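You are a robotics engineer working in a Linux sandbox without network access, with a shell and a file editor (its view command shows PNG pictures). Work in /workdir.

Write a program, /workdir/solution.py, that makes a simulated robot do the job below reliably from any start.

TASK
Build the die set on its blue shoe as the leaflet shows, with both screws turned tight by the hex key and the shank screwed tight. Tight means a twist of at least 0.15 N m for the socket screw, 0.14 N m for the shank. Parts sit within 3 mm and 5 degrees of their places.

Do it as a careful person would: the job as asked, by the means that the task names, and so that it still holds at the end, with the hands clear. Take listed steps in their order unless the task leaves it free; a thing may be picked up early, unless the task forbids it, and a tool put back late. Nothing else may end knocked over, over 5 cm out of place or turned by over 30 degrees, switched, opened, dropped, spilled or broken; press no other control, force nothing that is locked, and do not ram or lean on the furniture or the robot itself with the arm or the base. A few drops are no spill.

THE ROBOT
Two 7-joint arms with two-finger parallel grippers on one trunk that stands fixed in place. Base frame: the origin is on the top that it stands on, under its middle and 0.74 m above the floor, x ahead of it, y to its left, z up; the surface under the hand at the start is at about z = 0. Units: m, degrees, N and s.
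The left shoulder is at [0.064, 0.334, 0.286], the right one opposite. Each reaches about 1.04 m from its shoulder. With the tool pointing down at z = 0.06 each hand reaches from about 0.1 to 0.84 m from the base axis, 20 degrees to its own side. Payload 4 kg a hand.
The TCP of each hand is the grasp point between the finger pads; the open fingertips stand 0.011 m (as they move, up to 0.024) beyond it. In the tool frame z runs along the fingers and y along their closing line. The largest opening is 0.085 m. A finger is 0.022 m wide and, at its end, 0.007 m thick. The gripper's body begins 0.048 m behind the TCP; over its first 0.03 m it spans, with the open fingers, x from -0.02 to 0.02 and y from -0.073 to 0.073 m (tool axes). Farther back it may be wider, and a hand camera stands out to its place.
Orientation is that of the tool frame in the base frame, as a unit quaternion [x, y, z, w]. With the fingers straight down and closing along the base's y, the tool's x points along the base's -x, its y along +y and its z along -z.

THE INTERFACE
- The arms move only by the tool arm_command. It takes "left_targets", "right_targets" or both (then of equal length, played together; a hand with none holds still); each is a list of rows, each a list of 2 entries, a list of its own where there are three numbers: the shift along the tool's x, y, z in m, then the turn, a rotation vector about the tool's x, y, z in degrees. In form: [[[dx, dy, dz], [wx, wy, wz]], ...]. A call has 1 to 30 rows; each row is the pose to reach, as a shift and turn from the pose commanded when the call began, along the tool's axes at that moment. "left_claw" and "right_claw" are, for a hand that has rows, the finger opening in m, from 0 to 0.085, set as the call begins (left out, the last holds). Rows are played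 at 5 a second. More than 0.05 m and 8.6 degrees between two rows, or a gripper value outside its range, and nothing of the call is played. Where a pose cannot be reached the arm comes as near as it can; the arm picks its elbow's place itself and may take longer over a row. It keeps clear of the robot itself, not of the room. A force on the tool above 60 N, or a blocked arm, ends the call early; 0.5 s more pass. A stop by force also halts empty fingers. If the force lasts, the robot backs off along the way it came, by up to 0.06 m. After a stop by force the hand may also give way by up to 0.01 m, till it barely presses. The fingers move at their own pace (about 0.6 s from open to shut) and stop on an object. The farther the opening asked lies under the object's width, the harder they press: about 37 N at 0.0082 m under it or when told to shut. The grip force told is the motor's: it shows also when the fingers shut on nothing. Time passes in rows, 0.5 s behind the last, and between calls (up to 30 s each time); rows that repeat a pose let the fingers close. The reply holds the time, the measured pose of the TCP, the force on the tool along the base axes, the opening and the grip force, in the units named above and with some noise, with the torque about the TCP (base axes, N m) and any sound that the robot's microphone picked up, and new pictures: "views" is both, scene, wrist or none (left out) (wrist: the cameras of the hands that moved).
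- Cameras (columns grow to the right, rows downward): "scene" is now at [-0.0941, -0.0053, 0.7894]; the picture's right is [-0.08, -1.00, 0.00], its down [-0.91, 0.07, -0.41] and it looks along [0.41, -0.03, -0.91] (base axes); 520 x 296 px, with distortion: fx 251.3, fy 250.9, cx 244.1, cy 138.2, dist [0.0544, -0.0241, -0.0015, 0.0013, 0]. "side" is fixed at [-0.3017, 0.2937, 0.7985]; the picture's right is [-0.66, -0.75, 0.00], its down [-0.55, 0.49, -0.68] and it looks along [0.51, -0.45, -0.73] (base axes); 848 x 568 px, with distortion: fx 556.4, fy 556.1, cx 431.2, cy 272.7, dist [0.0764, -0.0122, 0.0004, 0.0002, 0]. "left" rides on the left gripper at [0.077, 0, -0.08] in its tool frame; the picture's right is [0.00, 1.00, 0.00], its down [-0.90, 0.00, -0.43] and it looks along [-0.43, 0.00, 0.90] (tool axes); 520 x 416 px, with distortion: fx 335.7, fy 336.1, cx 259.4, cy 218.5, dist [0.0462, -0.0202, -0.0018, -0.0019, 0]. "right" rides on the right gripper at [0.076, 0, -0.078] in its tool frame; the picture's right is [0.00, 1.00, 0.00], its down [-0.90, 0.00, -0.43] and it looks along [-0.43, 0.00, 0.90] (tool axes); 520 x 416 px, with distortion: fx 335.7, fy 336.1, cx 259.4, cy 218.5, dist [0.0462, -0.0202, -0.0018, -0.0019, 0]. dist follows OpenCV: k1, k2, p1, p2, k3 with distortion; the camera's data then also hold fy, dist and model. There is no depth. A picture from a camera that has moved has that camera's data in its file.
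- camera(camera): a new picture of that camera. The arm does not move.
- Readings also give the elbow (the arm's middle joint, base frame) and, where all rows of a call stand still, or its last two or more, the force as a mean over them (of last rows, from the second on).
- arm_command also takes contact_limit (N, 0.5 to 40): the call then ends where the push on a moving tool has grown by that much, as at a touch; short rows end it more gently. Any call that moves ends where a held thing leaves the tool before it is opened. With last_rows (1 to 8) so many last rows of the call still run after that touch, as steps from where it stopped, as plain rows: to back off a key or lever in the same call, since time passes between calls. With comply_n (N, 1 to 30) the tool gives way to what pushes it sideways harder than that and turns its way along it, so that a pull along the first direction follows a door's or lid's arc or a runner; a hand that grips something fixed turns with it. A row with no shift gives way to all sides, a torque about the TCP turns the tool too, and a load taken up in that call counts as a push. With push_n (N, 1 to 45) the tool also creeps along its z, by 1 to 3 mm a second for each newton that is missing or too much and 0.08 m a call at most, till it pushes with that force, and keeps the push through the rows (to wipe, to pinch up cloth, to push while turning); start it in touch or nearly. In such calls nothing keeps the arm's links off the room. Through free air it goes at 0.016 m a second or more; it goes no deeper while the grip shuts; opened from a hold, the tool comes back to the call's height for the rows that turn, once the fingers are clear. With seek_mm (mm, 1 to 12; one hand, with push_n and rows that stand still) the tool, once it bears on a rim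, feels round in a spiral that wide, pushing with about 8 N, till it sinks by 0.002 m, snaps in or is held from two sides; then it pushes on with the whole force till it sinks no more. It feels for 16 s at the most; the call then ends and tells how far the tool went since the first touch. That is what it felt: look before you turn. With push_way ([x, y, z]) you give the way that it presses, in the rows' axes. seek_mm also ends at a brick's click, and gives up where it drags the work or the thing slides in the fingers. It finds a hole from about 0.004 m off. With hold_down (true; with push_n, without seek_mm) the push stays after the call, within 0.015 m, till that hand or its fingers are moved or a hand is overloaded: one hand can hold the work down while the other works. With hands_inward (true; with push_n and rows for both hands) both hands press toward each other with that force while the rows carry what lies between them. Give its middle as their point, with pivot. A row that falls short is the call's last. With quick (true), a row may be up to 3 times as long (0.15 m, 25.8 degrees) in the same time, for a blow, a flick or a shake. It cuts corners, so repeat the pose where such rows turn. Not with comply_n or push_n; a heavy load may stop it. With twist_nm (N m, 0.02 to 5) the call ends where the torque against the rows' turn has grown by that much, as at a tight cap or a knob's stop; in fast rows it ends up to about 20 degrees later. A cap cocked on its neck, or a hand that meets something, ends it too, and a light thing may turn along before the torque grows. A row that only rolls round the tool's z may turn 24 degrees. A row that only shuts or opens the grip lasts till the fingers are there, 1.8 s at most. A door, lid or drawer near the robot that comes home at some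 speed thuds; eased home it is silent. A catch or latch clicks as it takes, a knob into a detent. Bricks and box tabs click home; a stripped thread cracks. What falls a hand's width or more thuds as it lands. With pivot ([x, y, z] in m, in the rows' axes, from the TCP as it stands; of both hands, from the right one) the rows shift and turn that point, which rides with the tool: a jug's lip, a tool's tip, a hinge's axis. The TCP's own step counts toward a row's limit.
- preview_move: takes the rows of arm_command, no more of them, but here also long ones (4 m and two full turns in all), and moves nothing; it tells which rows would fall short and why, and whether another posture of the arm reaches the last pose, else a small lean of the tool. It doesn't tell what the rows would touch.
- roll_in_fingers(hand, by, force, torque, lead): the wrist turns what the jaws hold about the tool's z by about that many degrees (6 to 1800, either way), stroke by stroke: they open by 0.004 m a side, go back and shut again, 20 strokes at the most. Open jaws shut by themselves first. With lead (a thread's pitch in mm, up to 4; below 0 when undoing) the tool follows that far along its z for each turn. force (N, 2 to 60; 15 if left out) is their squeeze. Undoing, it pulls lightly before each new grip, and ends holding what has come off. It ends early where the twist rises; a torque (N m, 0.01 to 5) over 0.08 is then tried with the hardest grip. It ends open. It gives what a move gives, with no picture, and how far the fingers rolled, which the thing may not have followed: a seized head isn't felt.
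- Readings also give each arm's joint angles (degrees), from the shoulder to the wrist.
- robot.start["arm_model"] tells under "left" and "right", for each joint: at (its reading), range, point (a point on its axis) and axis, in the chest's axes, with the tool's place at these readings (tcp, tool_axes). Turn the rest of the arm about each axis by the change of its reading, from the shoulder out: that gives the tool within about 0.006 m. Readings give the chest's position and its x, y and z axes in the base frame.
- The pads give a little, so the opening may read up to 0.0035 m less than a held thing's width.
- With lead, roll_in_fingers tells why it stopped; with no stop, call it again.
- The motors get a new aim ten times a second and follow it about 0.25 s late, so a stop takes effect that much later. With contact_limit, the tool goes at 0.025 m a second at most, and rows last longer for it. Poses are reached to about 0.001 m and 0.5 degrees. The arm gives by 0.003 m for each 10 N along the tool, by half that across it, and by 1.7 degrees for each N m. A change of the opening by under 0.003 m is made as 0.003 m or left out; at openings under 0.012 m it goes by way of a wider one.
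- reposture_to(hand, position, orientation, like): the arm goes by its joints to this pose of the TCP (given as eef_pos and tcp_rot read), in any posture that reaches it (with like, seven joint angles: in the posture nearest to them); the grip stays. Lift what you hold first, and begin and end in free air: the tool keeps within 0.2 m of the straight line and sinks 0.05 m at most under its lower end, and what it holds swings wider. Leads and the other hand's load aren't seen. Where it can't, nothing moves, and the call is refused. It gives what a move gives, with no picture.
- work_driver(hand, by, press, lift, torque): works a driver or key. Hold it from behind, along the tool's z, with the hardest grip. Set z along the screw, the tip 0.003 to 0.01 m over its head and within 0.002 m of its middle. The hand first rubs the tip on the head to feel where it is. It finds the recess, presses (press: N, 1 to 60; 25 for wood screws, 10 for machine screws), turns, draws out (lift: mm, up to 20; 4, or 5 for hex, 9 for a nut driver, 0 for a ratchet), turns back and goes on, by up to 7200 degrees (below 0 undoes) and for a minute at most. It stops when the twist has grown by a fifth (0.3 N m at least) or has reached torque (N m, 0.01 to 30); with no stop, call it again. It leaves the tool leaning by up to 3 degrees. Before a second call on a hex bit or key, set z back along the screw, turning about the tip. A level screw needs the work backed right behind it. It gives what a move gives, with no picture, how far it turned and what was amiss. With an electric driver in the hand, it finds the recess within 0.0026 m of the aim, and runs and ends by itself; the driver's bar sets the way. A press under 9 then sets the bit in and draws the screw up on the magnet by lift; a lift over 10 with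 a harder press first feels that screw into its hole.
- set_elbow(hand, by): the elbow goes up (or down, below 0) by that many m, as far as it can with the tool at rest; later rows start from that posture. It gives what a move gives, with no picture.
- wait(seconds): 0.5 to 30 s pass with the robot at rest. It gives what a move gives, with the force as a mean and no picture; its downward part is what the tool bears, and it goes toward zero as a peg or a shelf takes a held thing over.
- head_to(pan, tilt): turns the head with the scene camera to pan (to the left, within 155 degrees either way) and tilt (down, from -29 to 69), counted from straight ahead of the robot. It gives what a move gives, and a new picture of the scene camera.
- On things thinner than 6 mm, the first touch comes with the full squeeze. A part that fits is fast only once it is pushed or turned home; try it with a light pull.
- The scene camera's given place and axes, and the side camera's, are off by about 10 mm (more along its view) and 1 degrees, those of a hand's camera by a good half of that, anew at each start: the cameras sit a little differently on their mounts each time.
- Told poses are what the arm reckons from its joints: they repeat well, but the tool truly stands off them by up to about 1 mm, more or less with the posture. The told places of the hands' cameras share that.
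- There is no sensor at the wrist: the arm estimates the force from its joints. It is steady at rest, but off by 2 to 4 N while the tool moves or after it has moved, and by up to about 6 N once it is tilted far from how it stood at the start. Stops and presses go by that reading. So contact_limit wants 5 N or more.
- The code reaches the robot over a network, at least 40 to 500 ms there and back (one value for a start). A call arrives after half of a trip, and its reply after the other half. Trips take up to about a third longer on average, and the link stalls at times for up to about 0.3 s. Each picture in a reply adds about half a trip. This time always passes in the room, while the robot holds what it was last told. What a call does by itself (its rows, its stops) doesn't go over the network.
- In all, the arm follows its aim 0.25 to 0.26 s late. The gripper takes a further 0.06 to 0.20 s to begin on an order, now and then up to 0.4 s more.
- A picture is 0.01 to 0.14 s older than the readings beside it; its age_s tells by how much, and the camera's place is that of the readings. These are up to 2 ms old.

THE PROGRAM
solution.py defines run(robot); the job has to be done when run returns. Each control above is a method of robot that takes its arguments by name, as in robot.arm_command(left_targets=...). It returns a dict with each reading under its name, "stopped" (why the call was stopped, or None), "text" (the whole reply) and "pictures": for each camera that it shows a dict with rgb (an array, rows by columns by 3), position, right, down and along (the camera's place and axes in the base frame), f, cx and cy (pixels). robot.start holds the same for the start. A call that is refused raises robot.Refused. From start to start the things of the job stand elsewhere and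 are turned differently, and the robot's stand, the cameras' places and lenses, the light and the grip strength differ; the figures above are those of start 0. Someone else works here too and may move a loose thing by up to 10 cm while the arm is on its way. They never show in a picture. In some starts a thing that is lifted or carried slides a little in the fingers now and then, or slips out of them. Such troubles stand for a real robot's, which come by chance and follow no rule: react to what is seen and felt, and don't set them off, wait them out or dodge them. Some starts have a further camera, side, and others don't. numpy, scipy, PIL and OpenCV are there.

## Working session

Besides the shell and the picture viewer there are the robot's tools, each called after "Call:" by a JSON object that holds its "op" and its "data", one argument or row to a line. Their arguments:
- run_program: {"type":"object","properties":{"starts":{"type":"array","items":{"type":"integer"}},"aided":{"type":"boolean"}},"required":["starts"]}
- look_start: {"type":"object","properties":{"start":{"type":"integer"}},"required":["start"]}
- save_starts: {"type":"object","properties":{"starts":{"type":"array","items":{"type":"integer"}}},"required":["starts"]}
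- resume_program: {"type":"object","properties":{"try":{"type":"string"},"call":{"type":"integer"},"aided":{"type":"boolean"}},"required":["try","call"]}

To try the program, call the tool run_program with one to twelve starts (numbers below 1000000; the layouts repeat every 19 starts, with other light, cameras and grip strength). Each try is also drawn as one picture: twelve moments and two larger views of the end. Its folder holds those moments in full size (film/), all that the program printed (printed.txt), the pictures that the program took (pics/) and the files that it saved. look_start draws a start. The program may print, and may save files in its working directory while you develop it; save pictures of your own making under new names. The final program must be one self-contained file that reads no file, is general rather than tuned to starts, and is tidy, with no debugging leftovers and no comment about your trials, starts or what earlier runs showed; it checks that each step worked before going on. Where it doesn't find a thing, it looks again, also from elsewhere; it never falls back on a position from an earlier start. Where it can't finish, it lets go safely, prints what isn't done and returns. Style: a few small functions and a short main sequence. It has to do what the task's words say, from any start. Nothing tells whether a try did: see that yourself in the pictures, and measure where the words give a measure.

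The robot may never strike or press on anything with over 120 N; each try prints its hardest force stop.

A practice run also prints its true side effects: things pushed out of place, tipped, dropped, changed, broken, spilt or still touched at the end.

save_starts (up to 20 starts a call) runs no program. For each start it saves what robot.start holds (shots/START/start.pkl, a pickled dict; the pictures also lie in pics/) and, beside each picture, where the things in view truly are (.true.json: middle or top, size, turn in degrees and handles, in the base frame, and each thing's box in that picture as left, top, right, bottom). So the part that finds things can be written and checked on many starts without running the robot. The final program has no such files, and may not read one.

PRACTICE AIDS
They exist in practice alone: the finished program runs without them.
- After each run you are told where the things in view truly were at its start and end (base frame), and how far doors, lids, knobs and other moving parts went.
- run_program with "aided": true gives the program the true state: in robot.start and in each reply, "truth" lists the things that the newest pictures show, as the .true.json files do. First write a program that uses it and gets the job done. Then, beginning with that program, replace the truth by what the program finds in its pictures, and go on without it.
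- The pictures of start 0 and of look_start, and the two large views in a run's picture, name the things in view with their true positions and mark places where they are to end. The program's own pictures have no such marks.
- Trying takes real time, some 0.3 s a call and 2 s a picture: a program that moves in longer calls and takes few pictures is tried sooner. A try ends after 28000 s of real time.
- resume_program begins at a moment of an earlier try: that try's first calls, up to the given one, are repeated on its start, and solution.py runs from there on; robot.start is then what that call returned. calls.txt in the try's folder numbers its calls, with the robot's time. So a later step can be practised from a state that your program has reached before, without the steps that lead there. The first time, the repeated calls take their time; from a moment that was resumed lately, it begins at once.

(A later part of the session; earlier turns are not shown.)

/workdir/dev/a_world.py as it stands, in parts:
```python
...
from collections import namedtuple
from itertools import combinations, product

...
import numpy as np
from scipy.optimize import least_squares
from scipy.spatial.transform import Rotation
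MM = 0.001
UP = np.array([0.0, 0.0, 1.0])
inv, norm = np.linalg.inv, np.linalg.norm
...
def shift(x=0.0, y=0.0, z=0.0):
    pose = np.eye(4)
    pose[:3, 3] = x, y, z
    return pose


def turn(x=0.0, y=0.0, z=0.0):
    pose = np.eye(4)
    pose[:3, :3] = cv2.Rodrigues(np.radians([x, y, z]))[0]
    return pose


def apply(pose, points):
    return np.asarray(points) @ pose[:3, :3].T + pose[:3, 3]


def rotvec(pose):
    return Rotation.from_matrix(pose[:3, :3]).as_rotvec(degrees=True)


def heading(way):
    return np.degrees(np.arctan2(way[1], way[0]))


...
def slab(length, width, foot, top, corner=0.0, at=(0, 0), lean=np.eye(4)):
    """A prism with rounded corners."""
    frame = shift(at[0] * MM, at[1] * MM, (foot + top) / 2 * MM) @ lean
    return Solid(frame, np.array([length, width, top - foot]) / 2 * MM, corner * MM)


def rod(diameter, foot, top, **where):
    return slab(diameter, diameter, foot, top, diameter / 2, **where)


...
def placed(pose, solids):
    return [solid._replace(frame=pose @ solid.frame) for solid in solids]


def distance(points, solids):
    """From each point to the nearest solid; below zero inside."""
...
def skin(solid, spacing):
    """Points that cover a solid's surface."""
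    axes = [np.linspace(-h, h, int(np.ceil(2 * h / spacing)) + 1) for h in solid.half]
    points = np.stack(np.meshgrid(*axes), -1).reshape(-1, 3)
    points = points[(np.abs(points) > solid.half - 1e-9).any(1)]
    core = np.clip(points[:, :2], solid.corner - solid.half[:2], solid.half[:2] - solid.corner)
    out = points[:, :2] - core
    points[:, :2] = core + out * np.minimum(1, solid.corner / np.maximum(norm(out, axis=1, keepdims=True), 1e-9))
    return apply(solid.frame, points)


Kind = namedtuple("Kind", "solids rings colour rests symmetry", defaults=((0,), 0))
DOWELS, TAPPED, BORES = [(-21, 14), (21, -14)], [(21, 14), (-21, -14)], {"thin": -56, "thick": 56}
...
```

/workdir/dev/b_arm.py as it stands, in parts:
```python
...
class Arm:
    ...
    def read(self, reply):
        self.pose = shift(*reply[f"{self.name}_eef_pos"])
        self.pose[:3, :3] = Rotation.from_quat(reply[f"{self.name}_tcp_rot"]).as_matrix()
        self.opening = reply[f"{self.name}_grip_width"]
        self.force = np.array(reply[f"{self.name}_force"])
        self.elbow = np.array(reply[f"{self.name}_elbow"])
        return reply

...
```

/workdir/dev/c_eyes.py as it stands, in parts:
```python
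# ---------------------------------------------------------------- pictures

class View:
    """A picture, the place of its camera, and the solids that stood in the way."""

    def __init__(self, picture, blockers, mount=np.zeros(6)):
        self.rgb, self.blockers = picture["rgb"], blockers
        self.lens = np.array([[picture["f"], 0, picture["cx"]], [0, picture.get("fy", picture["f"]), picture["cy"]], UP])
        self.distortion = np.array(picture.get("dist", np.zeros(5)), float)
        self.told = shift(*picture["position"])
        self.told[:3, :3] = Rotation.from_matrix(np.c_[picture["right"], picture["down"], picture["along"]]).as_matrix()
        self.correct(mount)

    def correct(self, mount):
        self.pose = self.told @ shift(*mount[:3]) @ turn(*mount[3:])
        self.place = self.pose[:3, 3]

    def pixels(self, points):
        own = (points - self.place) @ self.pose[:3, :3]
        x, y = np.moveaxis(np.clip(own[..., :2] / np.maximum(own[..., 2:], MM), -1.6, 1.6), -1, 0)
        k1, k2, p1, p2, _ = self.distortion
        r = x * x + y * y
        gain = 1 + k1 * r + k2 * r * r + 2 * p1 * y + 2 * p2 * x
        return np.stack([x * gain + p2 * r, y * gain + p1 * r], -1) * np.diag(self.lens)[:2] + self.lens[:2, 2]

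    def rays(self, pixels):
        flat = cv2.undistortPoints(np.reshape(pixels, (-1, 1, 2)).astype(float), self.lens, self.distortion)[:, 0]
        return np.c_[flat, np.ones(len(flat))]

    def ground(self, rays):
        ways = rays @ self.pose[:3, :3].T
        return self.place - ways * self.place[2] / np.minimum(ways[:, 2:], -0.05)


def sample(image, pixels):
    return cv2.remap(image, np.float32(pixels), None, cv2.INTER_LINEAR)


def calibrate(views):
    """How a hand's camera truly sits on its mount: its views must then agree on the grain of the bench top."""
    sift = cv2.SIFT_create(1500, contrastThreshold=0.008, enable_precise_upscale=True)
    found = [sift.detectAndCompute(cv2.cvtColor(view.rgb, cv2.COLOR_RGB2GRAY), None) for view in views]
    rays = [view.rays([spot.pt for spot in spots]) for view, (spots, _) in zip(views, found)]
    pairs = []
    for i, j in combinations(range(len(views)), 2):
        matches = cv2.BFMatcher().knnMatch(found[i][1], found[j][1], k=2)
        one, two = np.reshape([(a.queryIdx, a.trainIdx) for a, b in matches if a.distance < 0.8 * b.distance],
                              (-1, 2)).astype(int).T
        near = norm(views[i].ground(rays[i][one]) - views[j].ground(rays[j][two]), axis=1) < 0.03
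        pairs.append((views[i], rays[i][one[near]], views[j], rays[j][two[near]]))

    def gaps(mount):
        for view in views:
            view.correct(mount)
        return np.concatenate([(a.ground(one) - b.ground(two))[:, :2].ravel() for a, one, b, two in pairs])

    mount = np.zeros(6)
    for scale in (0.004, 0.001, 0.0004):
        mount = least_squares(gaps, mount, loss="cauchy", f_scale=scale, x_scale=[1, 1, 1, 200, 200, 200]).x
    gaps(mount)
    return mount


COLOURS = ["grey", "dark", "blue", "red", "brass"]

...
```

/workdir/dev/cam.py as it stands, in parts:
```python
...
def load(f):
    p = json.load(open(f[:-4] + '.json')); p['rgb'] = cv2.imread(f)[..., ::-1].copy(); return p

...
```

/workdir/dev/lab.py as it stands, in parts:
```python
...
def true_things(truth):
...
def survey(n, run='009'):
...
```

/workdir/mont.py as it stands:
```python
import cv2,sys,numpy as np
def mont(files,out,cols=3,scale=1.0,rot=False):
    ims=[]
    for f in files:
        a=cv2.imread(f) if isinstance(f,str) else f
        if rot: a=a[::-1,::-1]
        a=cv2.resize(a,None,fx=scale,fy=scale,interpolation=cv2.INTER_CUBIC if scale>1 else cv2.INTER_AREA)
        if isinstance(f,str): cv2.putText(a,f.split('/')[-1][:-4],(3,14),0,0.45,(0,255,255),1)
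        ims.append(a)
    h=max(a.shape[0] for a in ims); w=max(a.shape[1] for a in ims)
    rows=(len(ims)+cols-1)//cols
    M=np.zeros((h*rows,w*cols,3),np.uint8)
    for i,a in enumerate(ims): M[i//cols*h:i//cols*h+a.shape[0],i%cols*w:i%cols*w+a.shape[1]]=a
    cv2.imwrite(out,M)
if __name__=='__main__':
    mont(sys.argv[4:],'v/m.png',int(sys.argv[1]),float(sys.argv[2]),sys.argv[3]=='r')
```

View /workdir/v/m.png

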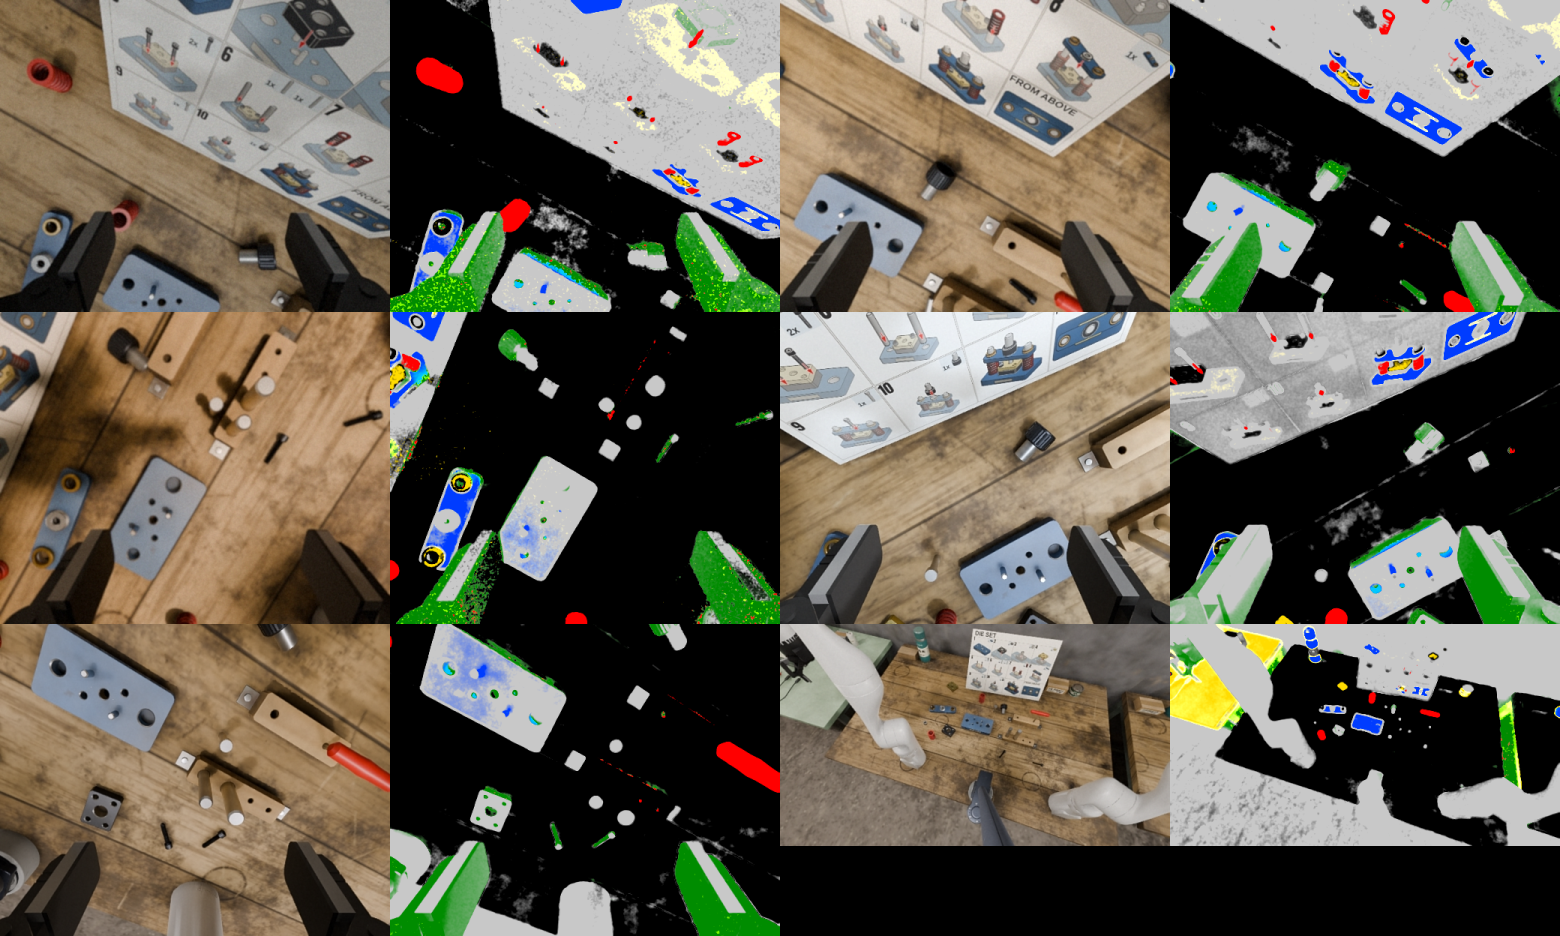

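```bash
cd /workdir; python3 - <<'EOF'
s=open('dev/a_world.py').read()
a=s.index('Kind = namedtuple')
s=s[:a]+'''Kind = namedtuple("Kind", "solids rings colour rests symmetry", defaults=((0, 90), 0))
DOWELS, TAPPED, BORES = [(-21, 14), (21, -14)], [(21, 14), (-21, -14)], {"thin pillar": -56, "thick pillar": 56}
CORNER_HOLES = DOWELS + TAPPED

# solids: the most striking one first; rings: x, y, z and diameter of the rims of holes; rests: the tilts in which
# the thing can lie; symmetry: the turn about its axis that leaves it alike (0 for round things)
KINDS = {
    "shoe": Kind([slab(156, 84, 0, 20, 8)] + [rod(8, 20, 42, at=at) for at in DOWELS],
                 [(-56, 0, 20, 19), (56, 0, 20, 23), (0, 0, 20, 13)] + [(*at, 20, 9) for at in TAPPED],
                 "blue", (0,), 360),
    "hex key": Kind([rod(16.5, 66, 150, lean=turn(y=90)), rod(6.5, 0, 100)], [], "red", (0,), 180),
    "spring": Kind([rod(30, 0, 50)], [(0, 0, 50, 22)], "red"),
    "stripper plate": Kind([slab(60, 48, 0, 12, 4)], [(0, 0, 12, 13.5)] + [(*at, 12, 10) for at in CORNER_HOLES],
                           "brass", (0,), 180),
    "top plate": Kind([slab(146, 40, 0, 12, 10), rod(26, 12, 18, at=(-56, 0)), rod(30, 12, 18, at=(56, 0)),
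                       rod(27, 12, 20)], [(-56, 0, 18, 17), (56, 0, 18, 21), (0, 0, 20, 11)], "blue", (0,), 360),
    "die block": Kind([slab(60, 48, 0, 16, 4)], [(0, 0, 16, 22)] + [(*at, 16, 10) for at in CORNER_HOLES],
                      "grey", (0,), 180),
    "thick pillar": Kind([rod(20, 0, 100)], [], "grey"),
    "thin pillar": Kind([rod(16, 0, 100)], [], "grey"),
    "shank": Kind([rod(35, 0, 24), rod(20, 24, 52)], [], "grey", (0, 106, 91)),
    "screw": Kind([rod(13, 38, 46), rod(8, 0, 38)], [], "dark", (86,)),
    "punch": Kind([rod(16, 50, 56), rod(10, 0, 50)], [], "grey", (0, 86)),
    "bush": Kind([rod(20, 0, 16)], [(0, 0, 16, 10.5)], "grey"),
    "leaflet": Kind([slab(420, 2, -16, 281, lean=turn(x=-26.8))], [], "grey", (0,), 360),
}


class Thing:
    def __init__(self, kind, pose):
        self.kind, self.pose, self.shape = kind, pose, KINDS[kind]
        self.height = max(solid.frame[2, 3] + np.abs(solid.frame[2, :3]) @ solid.half for solid in self.shape.solids)

    @property
    def solids(self):
        return placed(self.pose, self.shape.solids)

    @property
    def middle(self):
        return apply(self.pose, UP * self.height / 2)

    @property
    def upright(self):
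        return self.pose[2, 2] > 0.9


def resting(kind, place, yaw, tilt=0.0, level=0.0):
    """A thing with its middle over place, tilted from upright toward yaw and bearing on the given level."""
    thing = Thing(kind, turn(z=yaw) @ turn(y=tilt))
    lowest = min(skin(solid, 0.01)[:, 2].min() for solid in thing.solids)
    thing.pose = shift(*(np.asarray(place[:2]) - thing.middle[:2]), level - lowest) @ thing.pose
    return thing


'''
s=s.replace("int(np.ceil(2 * h / spacing)) + 1) for h in solid.half]","2 * int(np.ceil(h / spacing)) + 1) for h in solid.half]")
s=s.replace("from scipy.optimize","from scipy.ndimage import maximum_filter, maximum_filter1d\nfrom scipy.optimize")
open('dev/a_world.py','w').write(s)
s=open('dev/c_eyes.py').read()
cal=s[s.index('def calibrate'):s.index('COLOURS =')]
new='''# ---------------------------------------------------------------- pictures

def colour_maps(rgb):
    """How much each pixel is of each colour (0 to 1), judged against the wood of the bench."""
    r, g, b = cv2.split(np.log(cv2.GaussianBlur(np.float32(rgb), (0, 0), 0.7) + 12))
    tones = np.dstack([r - g, b - g, (r + g + b) / 3])
    wood = tones[(abs(tones[..., 0] - 0.22) < 0.17) & (abs(tones[..., 1] + 0.35) < 0.25) & (tones[..., 2] > 4.3)]
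    warm, cool, light = cv2.split(tones - np.median(np.float32([*wood[::23], (0.17, -0.29, 4.9)]), axis=0))
    red = np.clip((warm + 0.5 * cool - 0.09) / 0.1, 0, 1)
    blue = np.clip((-warm - 0.22) / 0.1, 0, 1)
    dark = np.clip((-light - 0.8) / 0.6, 0, 1) * np.clip((cool + 0.12) / 0.12, 0, 1) * (1 - red)
    grey = np.maximum(np.clip((cool - 0.25 * np.clip(light, -0.25, 0.35) - 0.07) / 0.08, 0, 1) * (1 - red), dark)
    brass = np.clip((-warm - np.maximum(0.62 * cool, 0.28 * cool) - 0.04) / 0.04, 0, 1) * (1 - blue)
    return {"grey": grey, "dark": dark, "blue": (blue + grey) / 2, "red": red, "brass": brass}


class View:
    """A picture freed of its distortion, the place of its camera, and the solids that stood in the way."""

    def __init__(self, picture, blockers, mount=np.zeros(6)):
        self.lens = np.array([[picture["f"], 0, picture["cx"]], [0, picture.get("fy", picture["f"]), picture["cy"]], UP])
        self.size, self.blockers = picture["rgb"].shape[1::-1], blockers
        distortion = np.array(picture.get("dist", np.zeros(5)), float)
        maps = cv2.initUndistortRectifyMap(self.lens, distortion, None, self.lens, self.size, cv2.CV_32FC1)
        self.rgb = cv2.remap(picture["rgb"], *maps, cv2.INTER_CUBIC, borderMode=cv2.BORDER_REPLICATE)
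        self.frame = cv2.remap(np.ones(self.rgb.shape[:2], np.float32), *maps, cv2.INTER_NEAREST)
        self.colours = colour_maps(self.rgb)
        self.told = shift(*picture["position"])
        self.told[:3, :3] = Rotation.from_matrix(np.c_[picture["right"], picture["down"], picture["along"]]).as_matrix()
        self.correct(mount)

    def correct(self, mount):
        self.pose = self.told @ shift(*mount[:3]) @ turn(*mount[3:])
        self.place, self.projection = self.pose[:3, 3], self.lens @ inv(self.pose)[:3]

    def pixels(self, points):
        own = apply(self.projection, points)
        return own[..., :2] / np.maximum(own[..., 2:], 0.01)

    def ground(self, pixels):
        ways = np.c_[pixels, np.ones(len(pixels))] @ (self.pose[:3, :3] @ inv(self.lens)).T
        return self.place - ways * self.place[2] / np.minimum(ways[:, 2:], -0.05)

    def sees(self, points, solids):
        """Which of the points are in the picture and hidden by none of the solids."""
        sight = np.linspace(points.mean(0), self.place, 30)
        solids = [s for s in solids + self.blockers if distance(sight, [s]).min() < np.ptp(points, axis=0).max() + 0.02]
        length = norm(sight[-1] - sight[0])
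        steps = np.geomspace(0.0025, length - 0.03, 36)
        probes = points[:, None] + (self.place - points[:, None]) * steps[:, None] / length
        clear = (distance(probes, solids) > 0.03 * steps - 0.0005).all(1)
        return clear & (sample(self.frame, self.pixels(points)[None])[0] > 0.99)

    def uncovered(self, solids):
        """1 where the picture shows neither the robot nor any of the solids."""
        mask = self.frame.copy()
        for solid in solids + self.blockers:
            points = skin(solid._replace(half=solid.half + 0.002), max(solid.half) / 2)
            points = points[(points - self.place) @ self.pose[:3, 2] > 0.02]
            if len(points):
                cv2.fillConvexPoly(mask, cv2.convexHull(np.int32(np.clip(self.pixels(points), -9999, 9999))), 0)
        return mask

    def from_above(self, image, corner, size, level):
        """The image as a map of the plane at that level, with x along its rows."""
        plane = np.array([[CELL, 0, corner[0]], [0, CELL, corner[1]], [0, 0, level], [0, 0, 1]])
        rows = np.arange(self.size[1])[:, None]
        below = np.array([np.arange(self.size[0]), rows, 1], object) @ (self.pose[2, :3] @ inv(self.lens)) < -0.3
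        return cv2.warpPerspective(image * below, self.projection @ plane, size,
                                   flags=cv2.INTER_LINEAR | cv2.WARP_INVERSE_MAP)


def sample(image, pixels):
    return cv2.remap(image, np.float32(pixels), None, cv2.INTER_LINEAR)


'''
new=new.replace('''        rows = np.arange(self.size[1])[:, None]
        below = np.array([np.arange(self.size[0]), rows, 1], object) @ (self.pose[2, :3] @ inv(self.lens)) < -0.3
        return cv2.warpPerspective(image * below, self.projection @ plane, size,
                                   flags=cv2.INTER_LINEAR | cv2.WARP_INVERSE_MAP)''','''        return cv2.warpPerspective(image, self.projection @ plane, size, flags=cv2.INTER_LINEAR | cv2.WARP_INVERSE_MAP)''')
cal=cal.replace("rays = [view.rays([spot.pt for spot in spots]) for view, (spots, _) in zip(views, found)]","spots = [np.array([spot.pt for spot in keys]) for keys, _ in found]").replace("rays[","spots[")
open('dev/c_eyes.py','w').write(new+cal+'''# ---------------------------------------------------------------- finding things

CELL = 0.002
ON_BENCH, IN_HAND = np.array([1, 1, 0, 0, 0, 1]), np.array([1, 0, 1, 0, 1, 0])


@cache
def rims(kind):
    """Points on a kind's rims, each with a second one a little farther along."""
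    shape = KINDS[kind]
    loops = [(s.frame @ shift(z=end * s.half[2]), s.half[:2], s.corner) for s in shape.solids for end in (-1, 1)]
    loops += [(shift(x * MM, y * MM, z * MM), np.full(2, d / 2 * MM), d / 2 * MM) for x, y, z, d in shape.rings]
    pairs = []
    for frame, half, corner in loops:
        angles = np.radians(np.arange(1, 362, 2))
        ways = np.c_[np.cos(angles), np.sin(angles)]
        loop = np.sign(ways) * (half - corner) + ways * corner
        along = np.r_[0, np.cumsum(norm(np.diff(loop, axis=0), axis=1))]
        stops = np.linspace(0, along[-1], int(np.clip(along[-1] / 0.003, 16, 80)), endpoint=False)[:, None] + [0, 1e-4]
        pairs.append(apply(frame, np.stack([*(np.interp(stops, along, column) for column in loop.T), 0 * stops], -1)))
    return np.concatenate(pairs)


def contours(thing, eye):
    """A thing's rims, and the lines along which its sides turn away from the eye."""
    pairs = [apply(thing.pose, rims(thing.kind))]
    for frame, half, corner in thing.solids:
        across = np.cross(UP, apply(inv(frame), eye))
        stops = np.linspace(-half[2], half[2], int(np.clip(half[2] / 0.0015, 3, 40)))[1:-1, None] + [0, 1e-4]
        for way in (across, -across):
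            edge = np.sign(way) * (half - corner) + way / max(norm(way), 1e-9) * corner
            pairs.append(apply(frame, edge + stops[..., None] * UP))
    return np.concatenate(pairs)


def edge_profiles(view, things, solids, motions):
    """How strong an edge the picture shows across each visible contour point, at quarter-pixel steps,
    and by how many such steps each of the motions moves that point."""
    pairs = np.concatenate([contours(thing, view.place) for thing in things])
    pairs = pairs[view.sees(pairs[:, 0], solids + [solid for thing in things for solid in thing.solids])]
    if not len(pairs):
        return np.zeros((0, 2 * SPAN + 1)), np.zeros((0, len(motions)))
    spots, ahead = view.pixels(pairs[:, 0]), view.pixels(pairs[:, 1])
    normals = (ahead - spots)[:, ::-1] * [1, -1] / norm(ahead - spots, axis=1, keepdims=True)
    strip = sample(np.float32(view.rgb), spots[:, None] + normals[:, None] * np.arange(-SPAN - 4, SPAN + 5)[:, None] / 4)
    step = norm((strip[:, 8:] - strip[:, :-8]) @ [[1 / 3, 2, 0], [1 / 3, -2, -2], [1 / 3, 0, 2]], axis=-1)
    step /= uniform_filter1d(strip.mean(-1), 49)[:, 4:-4] + 25
    rates = [((view.pixels(apply(motion, pairs[:, 0])) - spots) * normals).sum(1) * 4 for motion in motions]
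    return step / (step + 0.2), np.transpose(rates)


SPAN = 160


def fit(things, views, solids, frame, freedom, reach, angle):
    """Moves the things together, by up to reach and angle about the frame's free axes, onto the edges in the views.
    Tells how plainly the views show their edges there."""
    limits = np.diag(freedom * np.repeat([reach, angle], 3))[freedom > 0]
    trials = np.array(list(product(np.linspace(-1, 1, 11), repeat=len(limits))))

    def motion(step):
        return frame @ shift(*step[:3]) @ turn(*step[3:]) @ inv(frame)

    for _ in range(3):
        parts = [edge_profiles(view, things, solids, [motion(limit / 10) for limit in limits]) for view in views]
        strength, rates = (np.concatenate(part) for part in zip(*parts))
        if len(strength) < 12:
            return 0.0
        blurred = maximum_filter1d(strength, 1 + 2 * int(np.abs(rates).sum(1).mean() / 2))
        stops = np.clip(np.rint(10 * trials @ rates.T).astype(int) + SPAN, 0, 2 * SPAN)
        scores = blurred[np.arange(len(strength)), stops].mean(1) - 0.01 * (trials ** 2).sum(1)
        step = motion(trials[scores.argmax()] @ limits)
        for thing in things:
            thing.pose = step @ thing.pose
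        limits = limits / 3.5
    return strength[:, SPAN - 2:SPAN + 3].max(1).mean() - np.median(strength[:, SPAN - 40:SPAN + 41], axis=1).mean()


def template(thing):
    """Weights for a map from above: above zero on the thing, below zero round it."""
    cells = np.arange(-int(0.1 / CELL), int(0.1 / CELL) + 1) * CELL
    grid = np.stack(np.meshgrid(cells, cells, np.linspace(0, thing.middle[2] * 2, 12)), -1)
    gap = distance(grid, thing.solids).min(-1)
    on, round_it = gap < 0.0005, (gap > 0.002) & (gap < 0.008)
    for x, y, _, diameter in thing.shape.rings if thing.upright else ():
        on &= norm(grid[:, :, 0, :2] - [x * MM, y * MM], axis=-1) > diameter / 2 * MM
    rim = int(np.abs(cells)[round_it.any(0) | round_it.any(1)].max() * 1.2 / CELL) + 1
    middle = slice(max(len(cells) // 2 - rim, 0), len(cells) // 2 + rim + 1)
    return np.float32(on / on.sum() - round_it / round_it.sum())[middle, middle]


def candidates(kind, tilt, level, views, masks, area):
    """The few poses in which the colours of the views speak most for such a thing, with their scores."""
    model = resting(kind, (0, 0), 0, tilt, level)
    face = model.solids[0]
    height = face.frame[2, 3] + (face.half[2] if face.frame[2, 2] > 0.9 else 0)
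    corner, size = area[0], tuple(np.int32(np.ptp(area, axis=0) / CELL))
    maps = sum(view.from_above(np.dstack([view.colours[model.shape.colour] * mask, mask]), corner, size, height)
               for view, mask in zip(views, masks))
    field = (maps[..., 0] + 0.03) / (maps[..., 1] + 0.1)
    weights = template(model)
    yaws = np.arange(0, 360 if tilt else model.shape.symmetry or 1, 10)
    centre = (len(weights) // 2,) * 2
    scores = np.array([cv2.filter2D(field, -1, cv2.warpAffine(weights, cv2.getRotationMatrix2D(centre, -float(yaw), 1),
                                                              weights.shape)) for yaw in yaws])
    best = scores.max(0)
    peaks = np.argwhere((best == maximum_filter(best, 11)) & (best > 0.25))
    for row, column in sorted(peaks, key=lambda peak: -best[tuple(peak)])[:4]:
        yaw = yaws[scores[:, row, column].argmax()]
        for flip in (0, 180) if len(yaws) == 36 else (0,):
            yield best[row, column], resting(kind, corner + CELL * np.array([column, row]), yaw + flip, tilt, level)


def refine(things, views, solids, reach=0.004, angle=6.0):
    """Fits things that lie on the bench to the nearest few views that show them."""
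    lead = things[0]
    probes = apply(lead.pose, rims(lead.kind)[::5, 0])
    shown = [view.sees(probes, solids).mean() / norm(view.place - lead.middle) ** 2 for view in views]
    views = [views[i] for i in np.argsort(shown)[::-1][:4] if shown[i] > 0]
    freedom = ON_BENCH * [1, 1, 1, 1, 1, bool(lead.shape.symmetry) or not lead.upright]
    return fit(things, views, solids, shift(*lead.middle), freedom, reach, angle) if views else 0.0
''')
s=open('dev/a_world.py').read()
s=s.replace("from itertools","from functools import cache\nfrom itertools").replace("maximum_filter, maximum_filter1d","maximum_filter, maximum_filter1d, uniform_filter1d")
open('dev/a_world.py','w').write(s)
EOF
cat >> dev/lab.py <<'EOF'
def draw(view, things, zoom=None, scale=3, solids=(), half=60):
    im=view.rgb[...,::-1].copy(); o=np.zeros(2)
    if zoom is not None:
        c=view.pixels(zoom); o=np.round(c-half); im=cv2.getRectSubPix(im,(2*half+1,2*half+1),tuple(map(float,o+half)))
    im=cv2.resize(im,None,fx=scale,fy=scale,interpolation=cv2.INTER_CUBIC)
    for t in things:
        p=contours(t,view.place)[:,0]; p=p[view.sees(p,list(solids)+[s for u in things for s in u.solids])]
        for q in (view.pixels(p)-o+0.5)*scale-0.5:
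            x,y=int(round(q[0])),int(round(q[1]))
            if 0<=y<im.shape[0] and 0<=x<im.shape[1]: cv2.circle(im,(x,y),1 if scale>=3 else 0,(0,255,0),-1)
    return im
from mont import mont
EOF
cat > t9.py <<'EOF'
exec(open('dev/lab.py').read())
ims=[]
for n in (23,):
    views,things,truth,start,m=survey(n); V=views['left']+views['right']
    area=np.array([[-0.15,-0.6],[0.65,0.6]])
    t=[t for t in truth if t['name']=='leaflet'][0]
    leaf=Thing('leaflet',shift(*t['centre'][:2])@turn(z=t['yaw'])@shift(y=-0.03)); p0=leaf.pose
    print('leaflet',refine([leaf],V,[],0.02,3),(inv(p0)@leaf.pose)[:3,3],rotvec(inv(p0)@leaf.pose))
    mont([draw(v,[leaf],scale=1) for v in (views['right'][4],views['left'][4],views['left'][5],views['scene'][0],views['right'][3],views['left'][7])],'v/m.png',3)
    known=leaf.solids
    for kind in list(KINDS)[:-1]:
        t0=time.time(); masks=[v.uncovered(known) for v in V]; t1=time.time()
        lev={'thin pillar':0.006,'thick pillar':0.006,'hex key':0.005}.get(kind,0)
        res=[]
        for tilt in KINDS[kind].rests:
            for c,th in candidates(kind,tilt,0 if tilt else lev,V,masks,area):
                e=refine([th],V,known); err=min(norm(th.middle[:2]-u.middle[:2]) for u in things if u.kind==kind)
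                res.append((c*e,c,e,tilt,err*1000,th))
        res.sort(key=lambda r:-r[0])
        print(kind,round(t1-t0,1),round(time.time()-t1,1),' | '.join(f'{r[1]:.2f} {r[2]:.2f} t{r[3]} {r[4]:.1f}' for r in res[:5]))
        for r in res[:2 if kind in('spring','screw') else 1]: known=known+r[5].solids
EOF
python3 t9.py
```

```text
leaflet 0.3949290564351654 [-0.  0.  0.] [0.    0.    0.257]
shoe 0.1 1.1 0.62 0.39 t0 0.5 | 0.62 0.35 t0 0.5
hex key 0.1 0.5 0.90 0.20 t0 3.7 | 0.29 0.10 t0 473.8
spring 0.1 1.1 0.67 0.28 t0 0.8 | 0.69 0.26 t0 0.4 | 0.60 0.14 t90 9.0 | 0.60 0.12 t90 8.6 | 0.57 0.12 t90 10.2
stripper plate 0.1 0.4 0.40 0.36 t0 1.2
top plate 0.1 1.1 0.56 0.30 t0 0.7 | 0.56 0.26 t0 0.9
die block 0.1 0.9 0.76 0.33 t0 0.6 | 0.47 0.07 t0 428.8 | 0.35 0.09 t0 602.3 | 0.35 0.06 t0 312.1
thick pillar 0.1 1.6 0.74 0.22 t0 1.1 | 0.38 0.27 t90 524.5 | 0.38 0.27 t90 524.3 | 0.41 0.19 t90 307.5 | 0.41 0.18 t90 307.6
thin pillar 0.1 1.5 0.62 0.23 t0 0.8 | 0.38 0.27 t90 493.6 | 0.38 0.27 t90 494.4 | 0.43 0.17 t90 308.5 | 0.43 0.17 t90 308.5
shank 0.1 2.8 0.79 0.26 t106 1.6 | 0.78 0.17 t91 3.2 | 0.42 0.20 t91 324.6 | 0.41 0.18 t106 324.9 | 0.78 0.08 t91 3.0
screw 0.1 1.0 0.44 0.26 t86 0.9 | 0.45 0.24 t86 0.4 | 0.45 0.20 t86 1.5 | 0.44 0.19 t86 0.1 | 0.26 0.18 t86 257.9
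punch 0.1 1.5 0.80 0.15 t86 1.0 | 0.80 0.13 t86 4.2 | 0.43 0.19 t86 500.8 | 0.60 0.13 t86 31.4 | 0.60 0.11 t86 32.8
bush 0.1 1.4 0.84 0.29 t0 0.5 | 0.60 0.21 t90 144.8 | 0.60 0.20 t90 143.1 | 0.74 0.15 t90 3.4 | 0.51 0.21 t90 307.1
```

View /workdir/v/m.png

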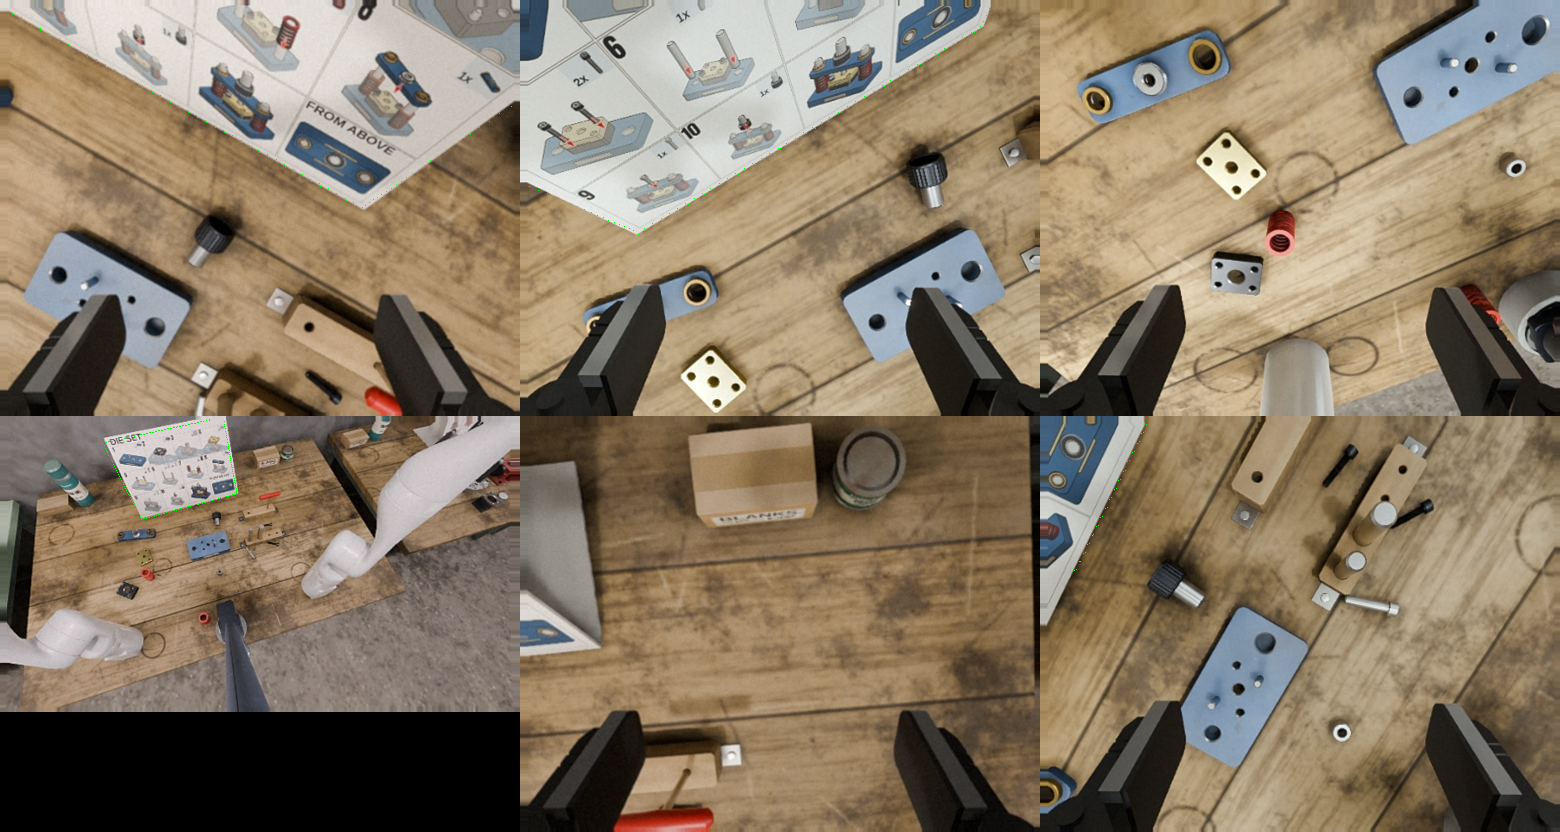

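```bash
cd /workdir; cat > t10.py <<'EOF'
exec(open('dev/lab.py').read())
import cam, tools_truth
fx=pickle.load(open('fix6.pkl','rb')); print(fx)
def view_of(f):
    p=cam.load(f); h=f.split('_')[-1][:-4]; m=np.array(fx[h]); m[3:]=np.degrees(m[3:]); return View(p,[],m)
V=[view_of(f) for f in sorted(glob.glob('runs/00[23]_start6/pics/*_left.png')+glob.glob('runs/00[23]_start6/pics/*_right.png'))]
things=true_things(tools_truth.truth(6)); ims=[]
sel=sys.argv[1].split(',')
for t in things:
    if t.kind not in sel: continue
    sel.remove(t.kind)
    ok=[v for v in V if (abs(v.pixels(t.middle)-[260,160])<[200,130]).all()]
    ok.sort(key=lambda v:norm(v.place-t.middle)); ok=ok[:3]
    if not t.upright:
        t=max((resting(t.kind,t.middle,y,np.degrees(np.arccos(t.pose[2,2]))) for y in range(0,360,10)),key=lambda u:refine([u],ok,[]))
    p=t.middle; e=refine([t],ok,[]); print(t.kind,e,(t.middle-p)*1000,[round(norm(v.place-t.middle),2) for v in ok], heading(t.pose[:3,2]))
    for v in ok:
        half=int(np.ptp(v.pixels(apply(t.pose,rims(t.kind)[:,0])),axis=0).max()/2+8)
        a=draw(v,[t],t.middle,scale=390/(2*half+1),half=half); ims.append(a[:390,:390])
mont(ims,'v/m.png',3 if len(ims)<10 else 4)
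EOF
python3 t10.py "hex key,punch,shank,screw"
```

```text
{'left': array([-0.0035, -0.003 ,  0.0001, -0.0066, -0.0014, -0.0099]), 'right': array([ 0.0005, -0.0009, -0.0059,  0.0015, -0.0097,  0.0055])}
hex key 0.2671343639912518 [-0.7347 -1.6     0.    ] [np.float64(0.21), np.float64(0.21), np.float64(0.28)] 0.0
punch 0.32864307459014086 [-0.2286 -1.3061  0.    ] [np.float64(0.18), np.float64(0.21), np.float64(0.23)] 0.0
shank 0.27908885581740006 [0. 0. 0.] [np.float64(0.18), np.float64(0.21), np.float64(0.28)] 169.4857142857143
screw 0.3307339721433287 [-0.0653 -0.0653  0.    ] [np.float64(0.21), np.float64(0.22), np.float64(0.24)] -92.30204081632654
```

View /workdir/v/m.png

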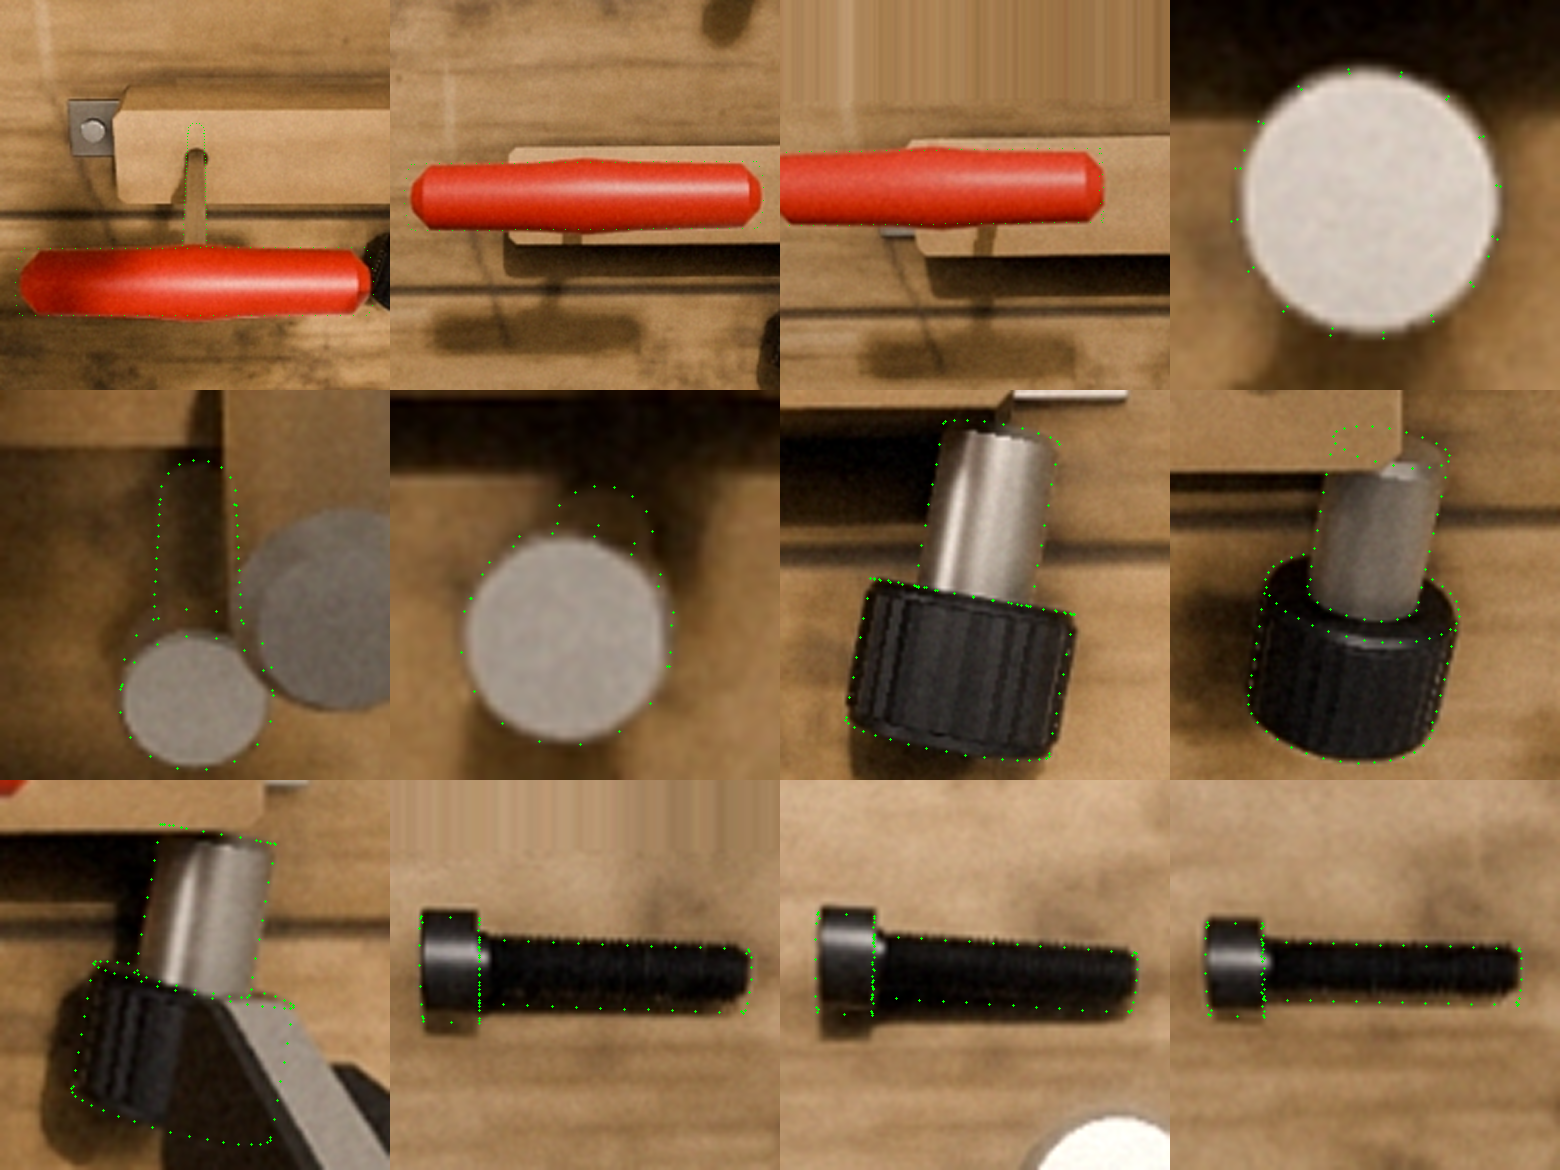

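```bash
cd /workdir; sed -i 's/ok=ok\[:3\]/ok=ok[:3]; show=ok[:int(sys.argv[2])]/; s/    for v in ok:$/    for v in show:/' t10.py; python3 t10.py "shoe,top plate,die block,bush,stripper plate,spring" 2
```

```text
{'left': array([-0.0035, -0.003 ,  0.0001, -0.0066, -0.0014, -0.0099]), 'right': array([ 0.0005, -0.0009, -0.0059,  0.0015, -0.0097,  0.0055])}
die block 0.34291973332922304 [0.     0.4571 0.    ] [np.float64(0.2), np.float64(0.22), np.float64(0.22)] 0.0
bush 0.2792871646280428 [-0.0653 -0.5061  0.    ] [np.float64(0.2), np.float64(0.22), np.float64(0.3)] 0.0
shoe 0.40205281404260845 [0.2286 0.2286 0.    ] [np.float64(0.17), np.float64(0.2), np.float64(0.22)] 0.0
spring 0.32882957708149213 [0.5714 0.     0.    ] [np.float64(0.2), np.float64(0.23), np.float64(0.23)] 0.0
stripper plate 0.2960491899959716 [-0.2286 -0.098   0.    ] [np.float64(0.2), np.float64(0.22), np.float64(0.37)] 0.0
top plate 0.27364418815134717 [ 0.5714 -0.2286  0.    ] [np.float64(0.17), np.float64(0.2), np.float64(0.32)] 0.0
```

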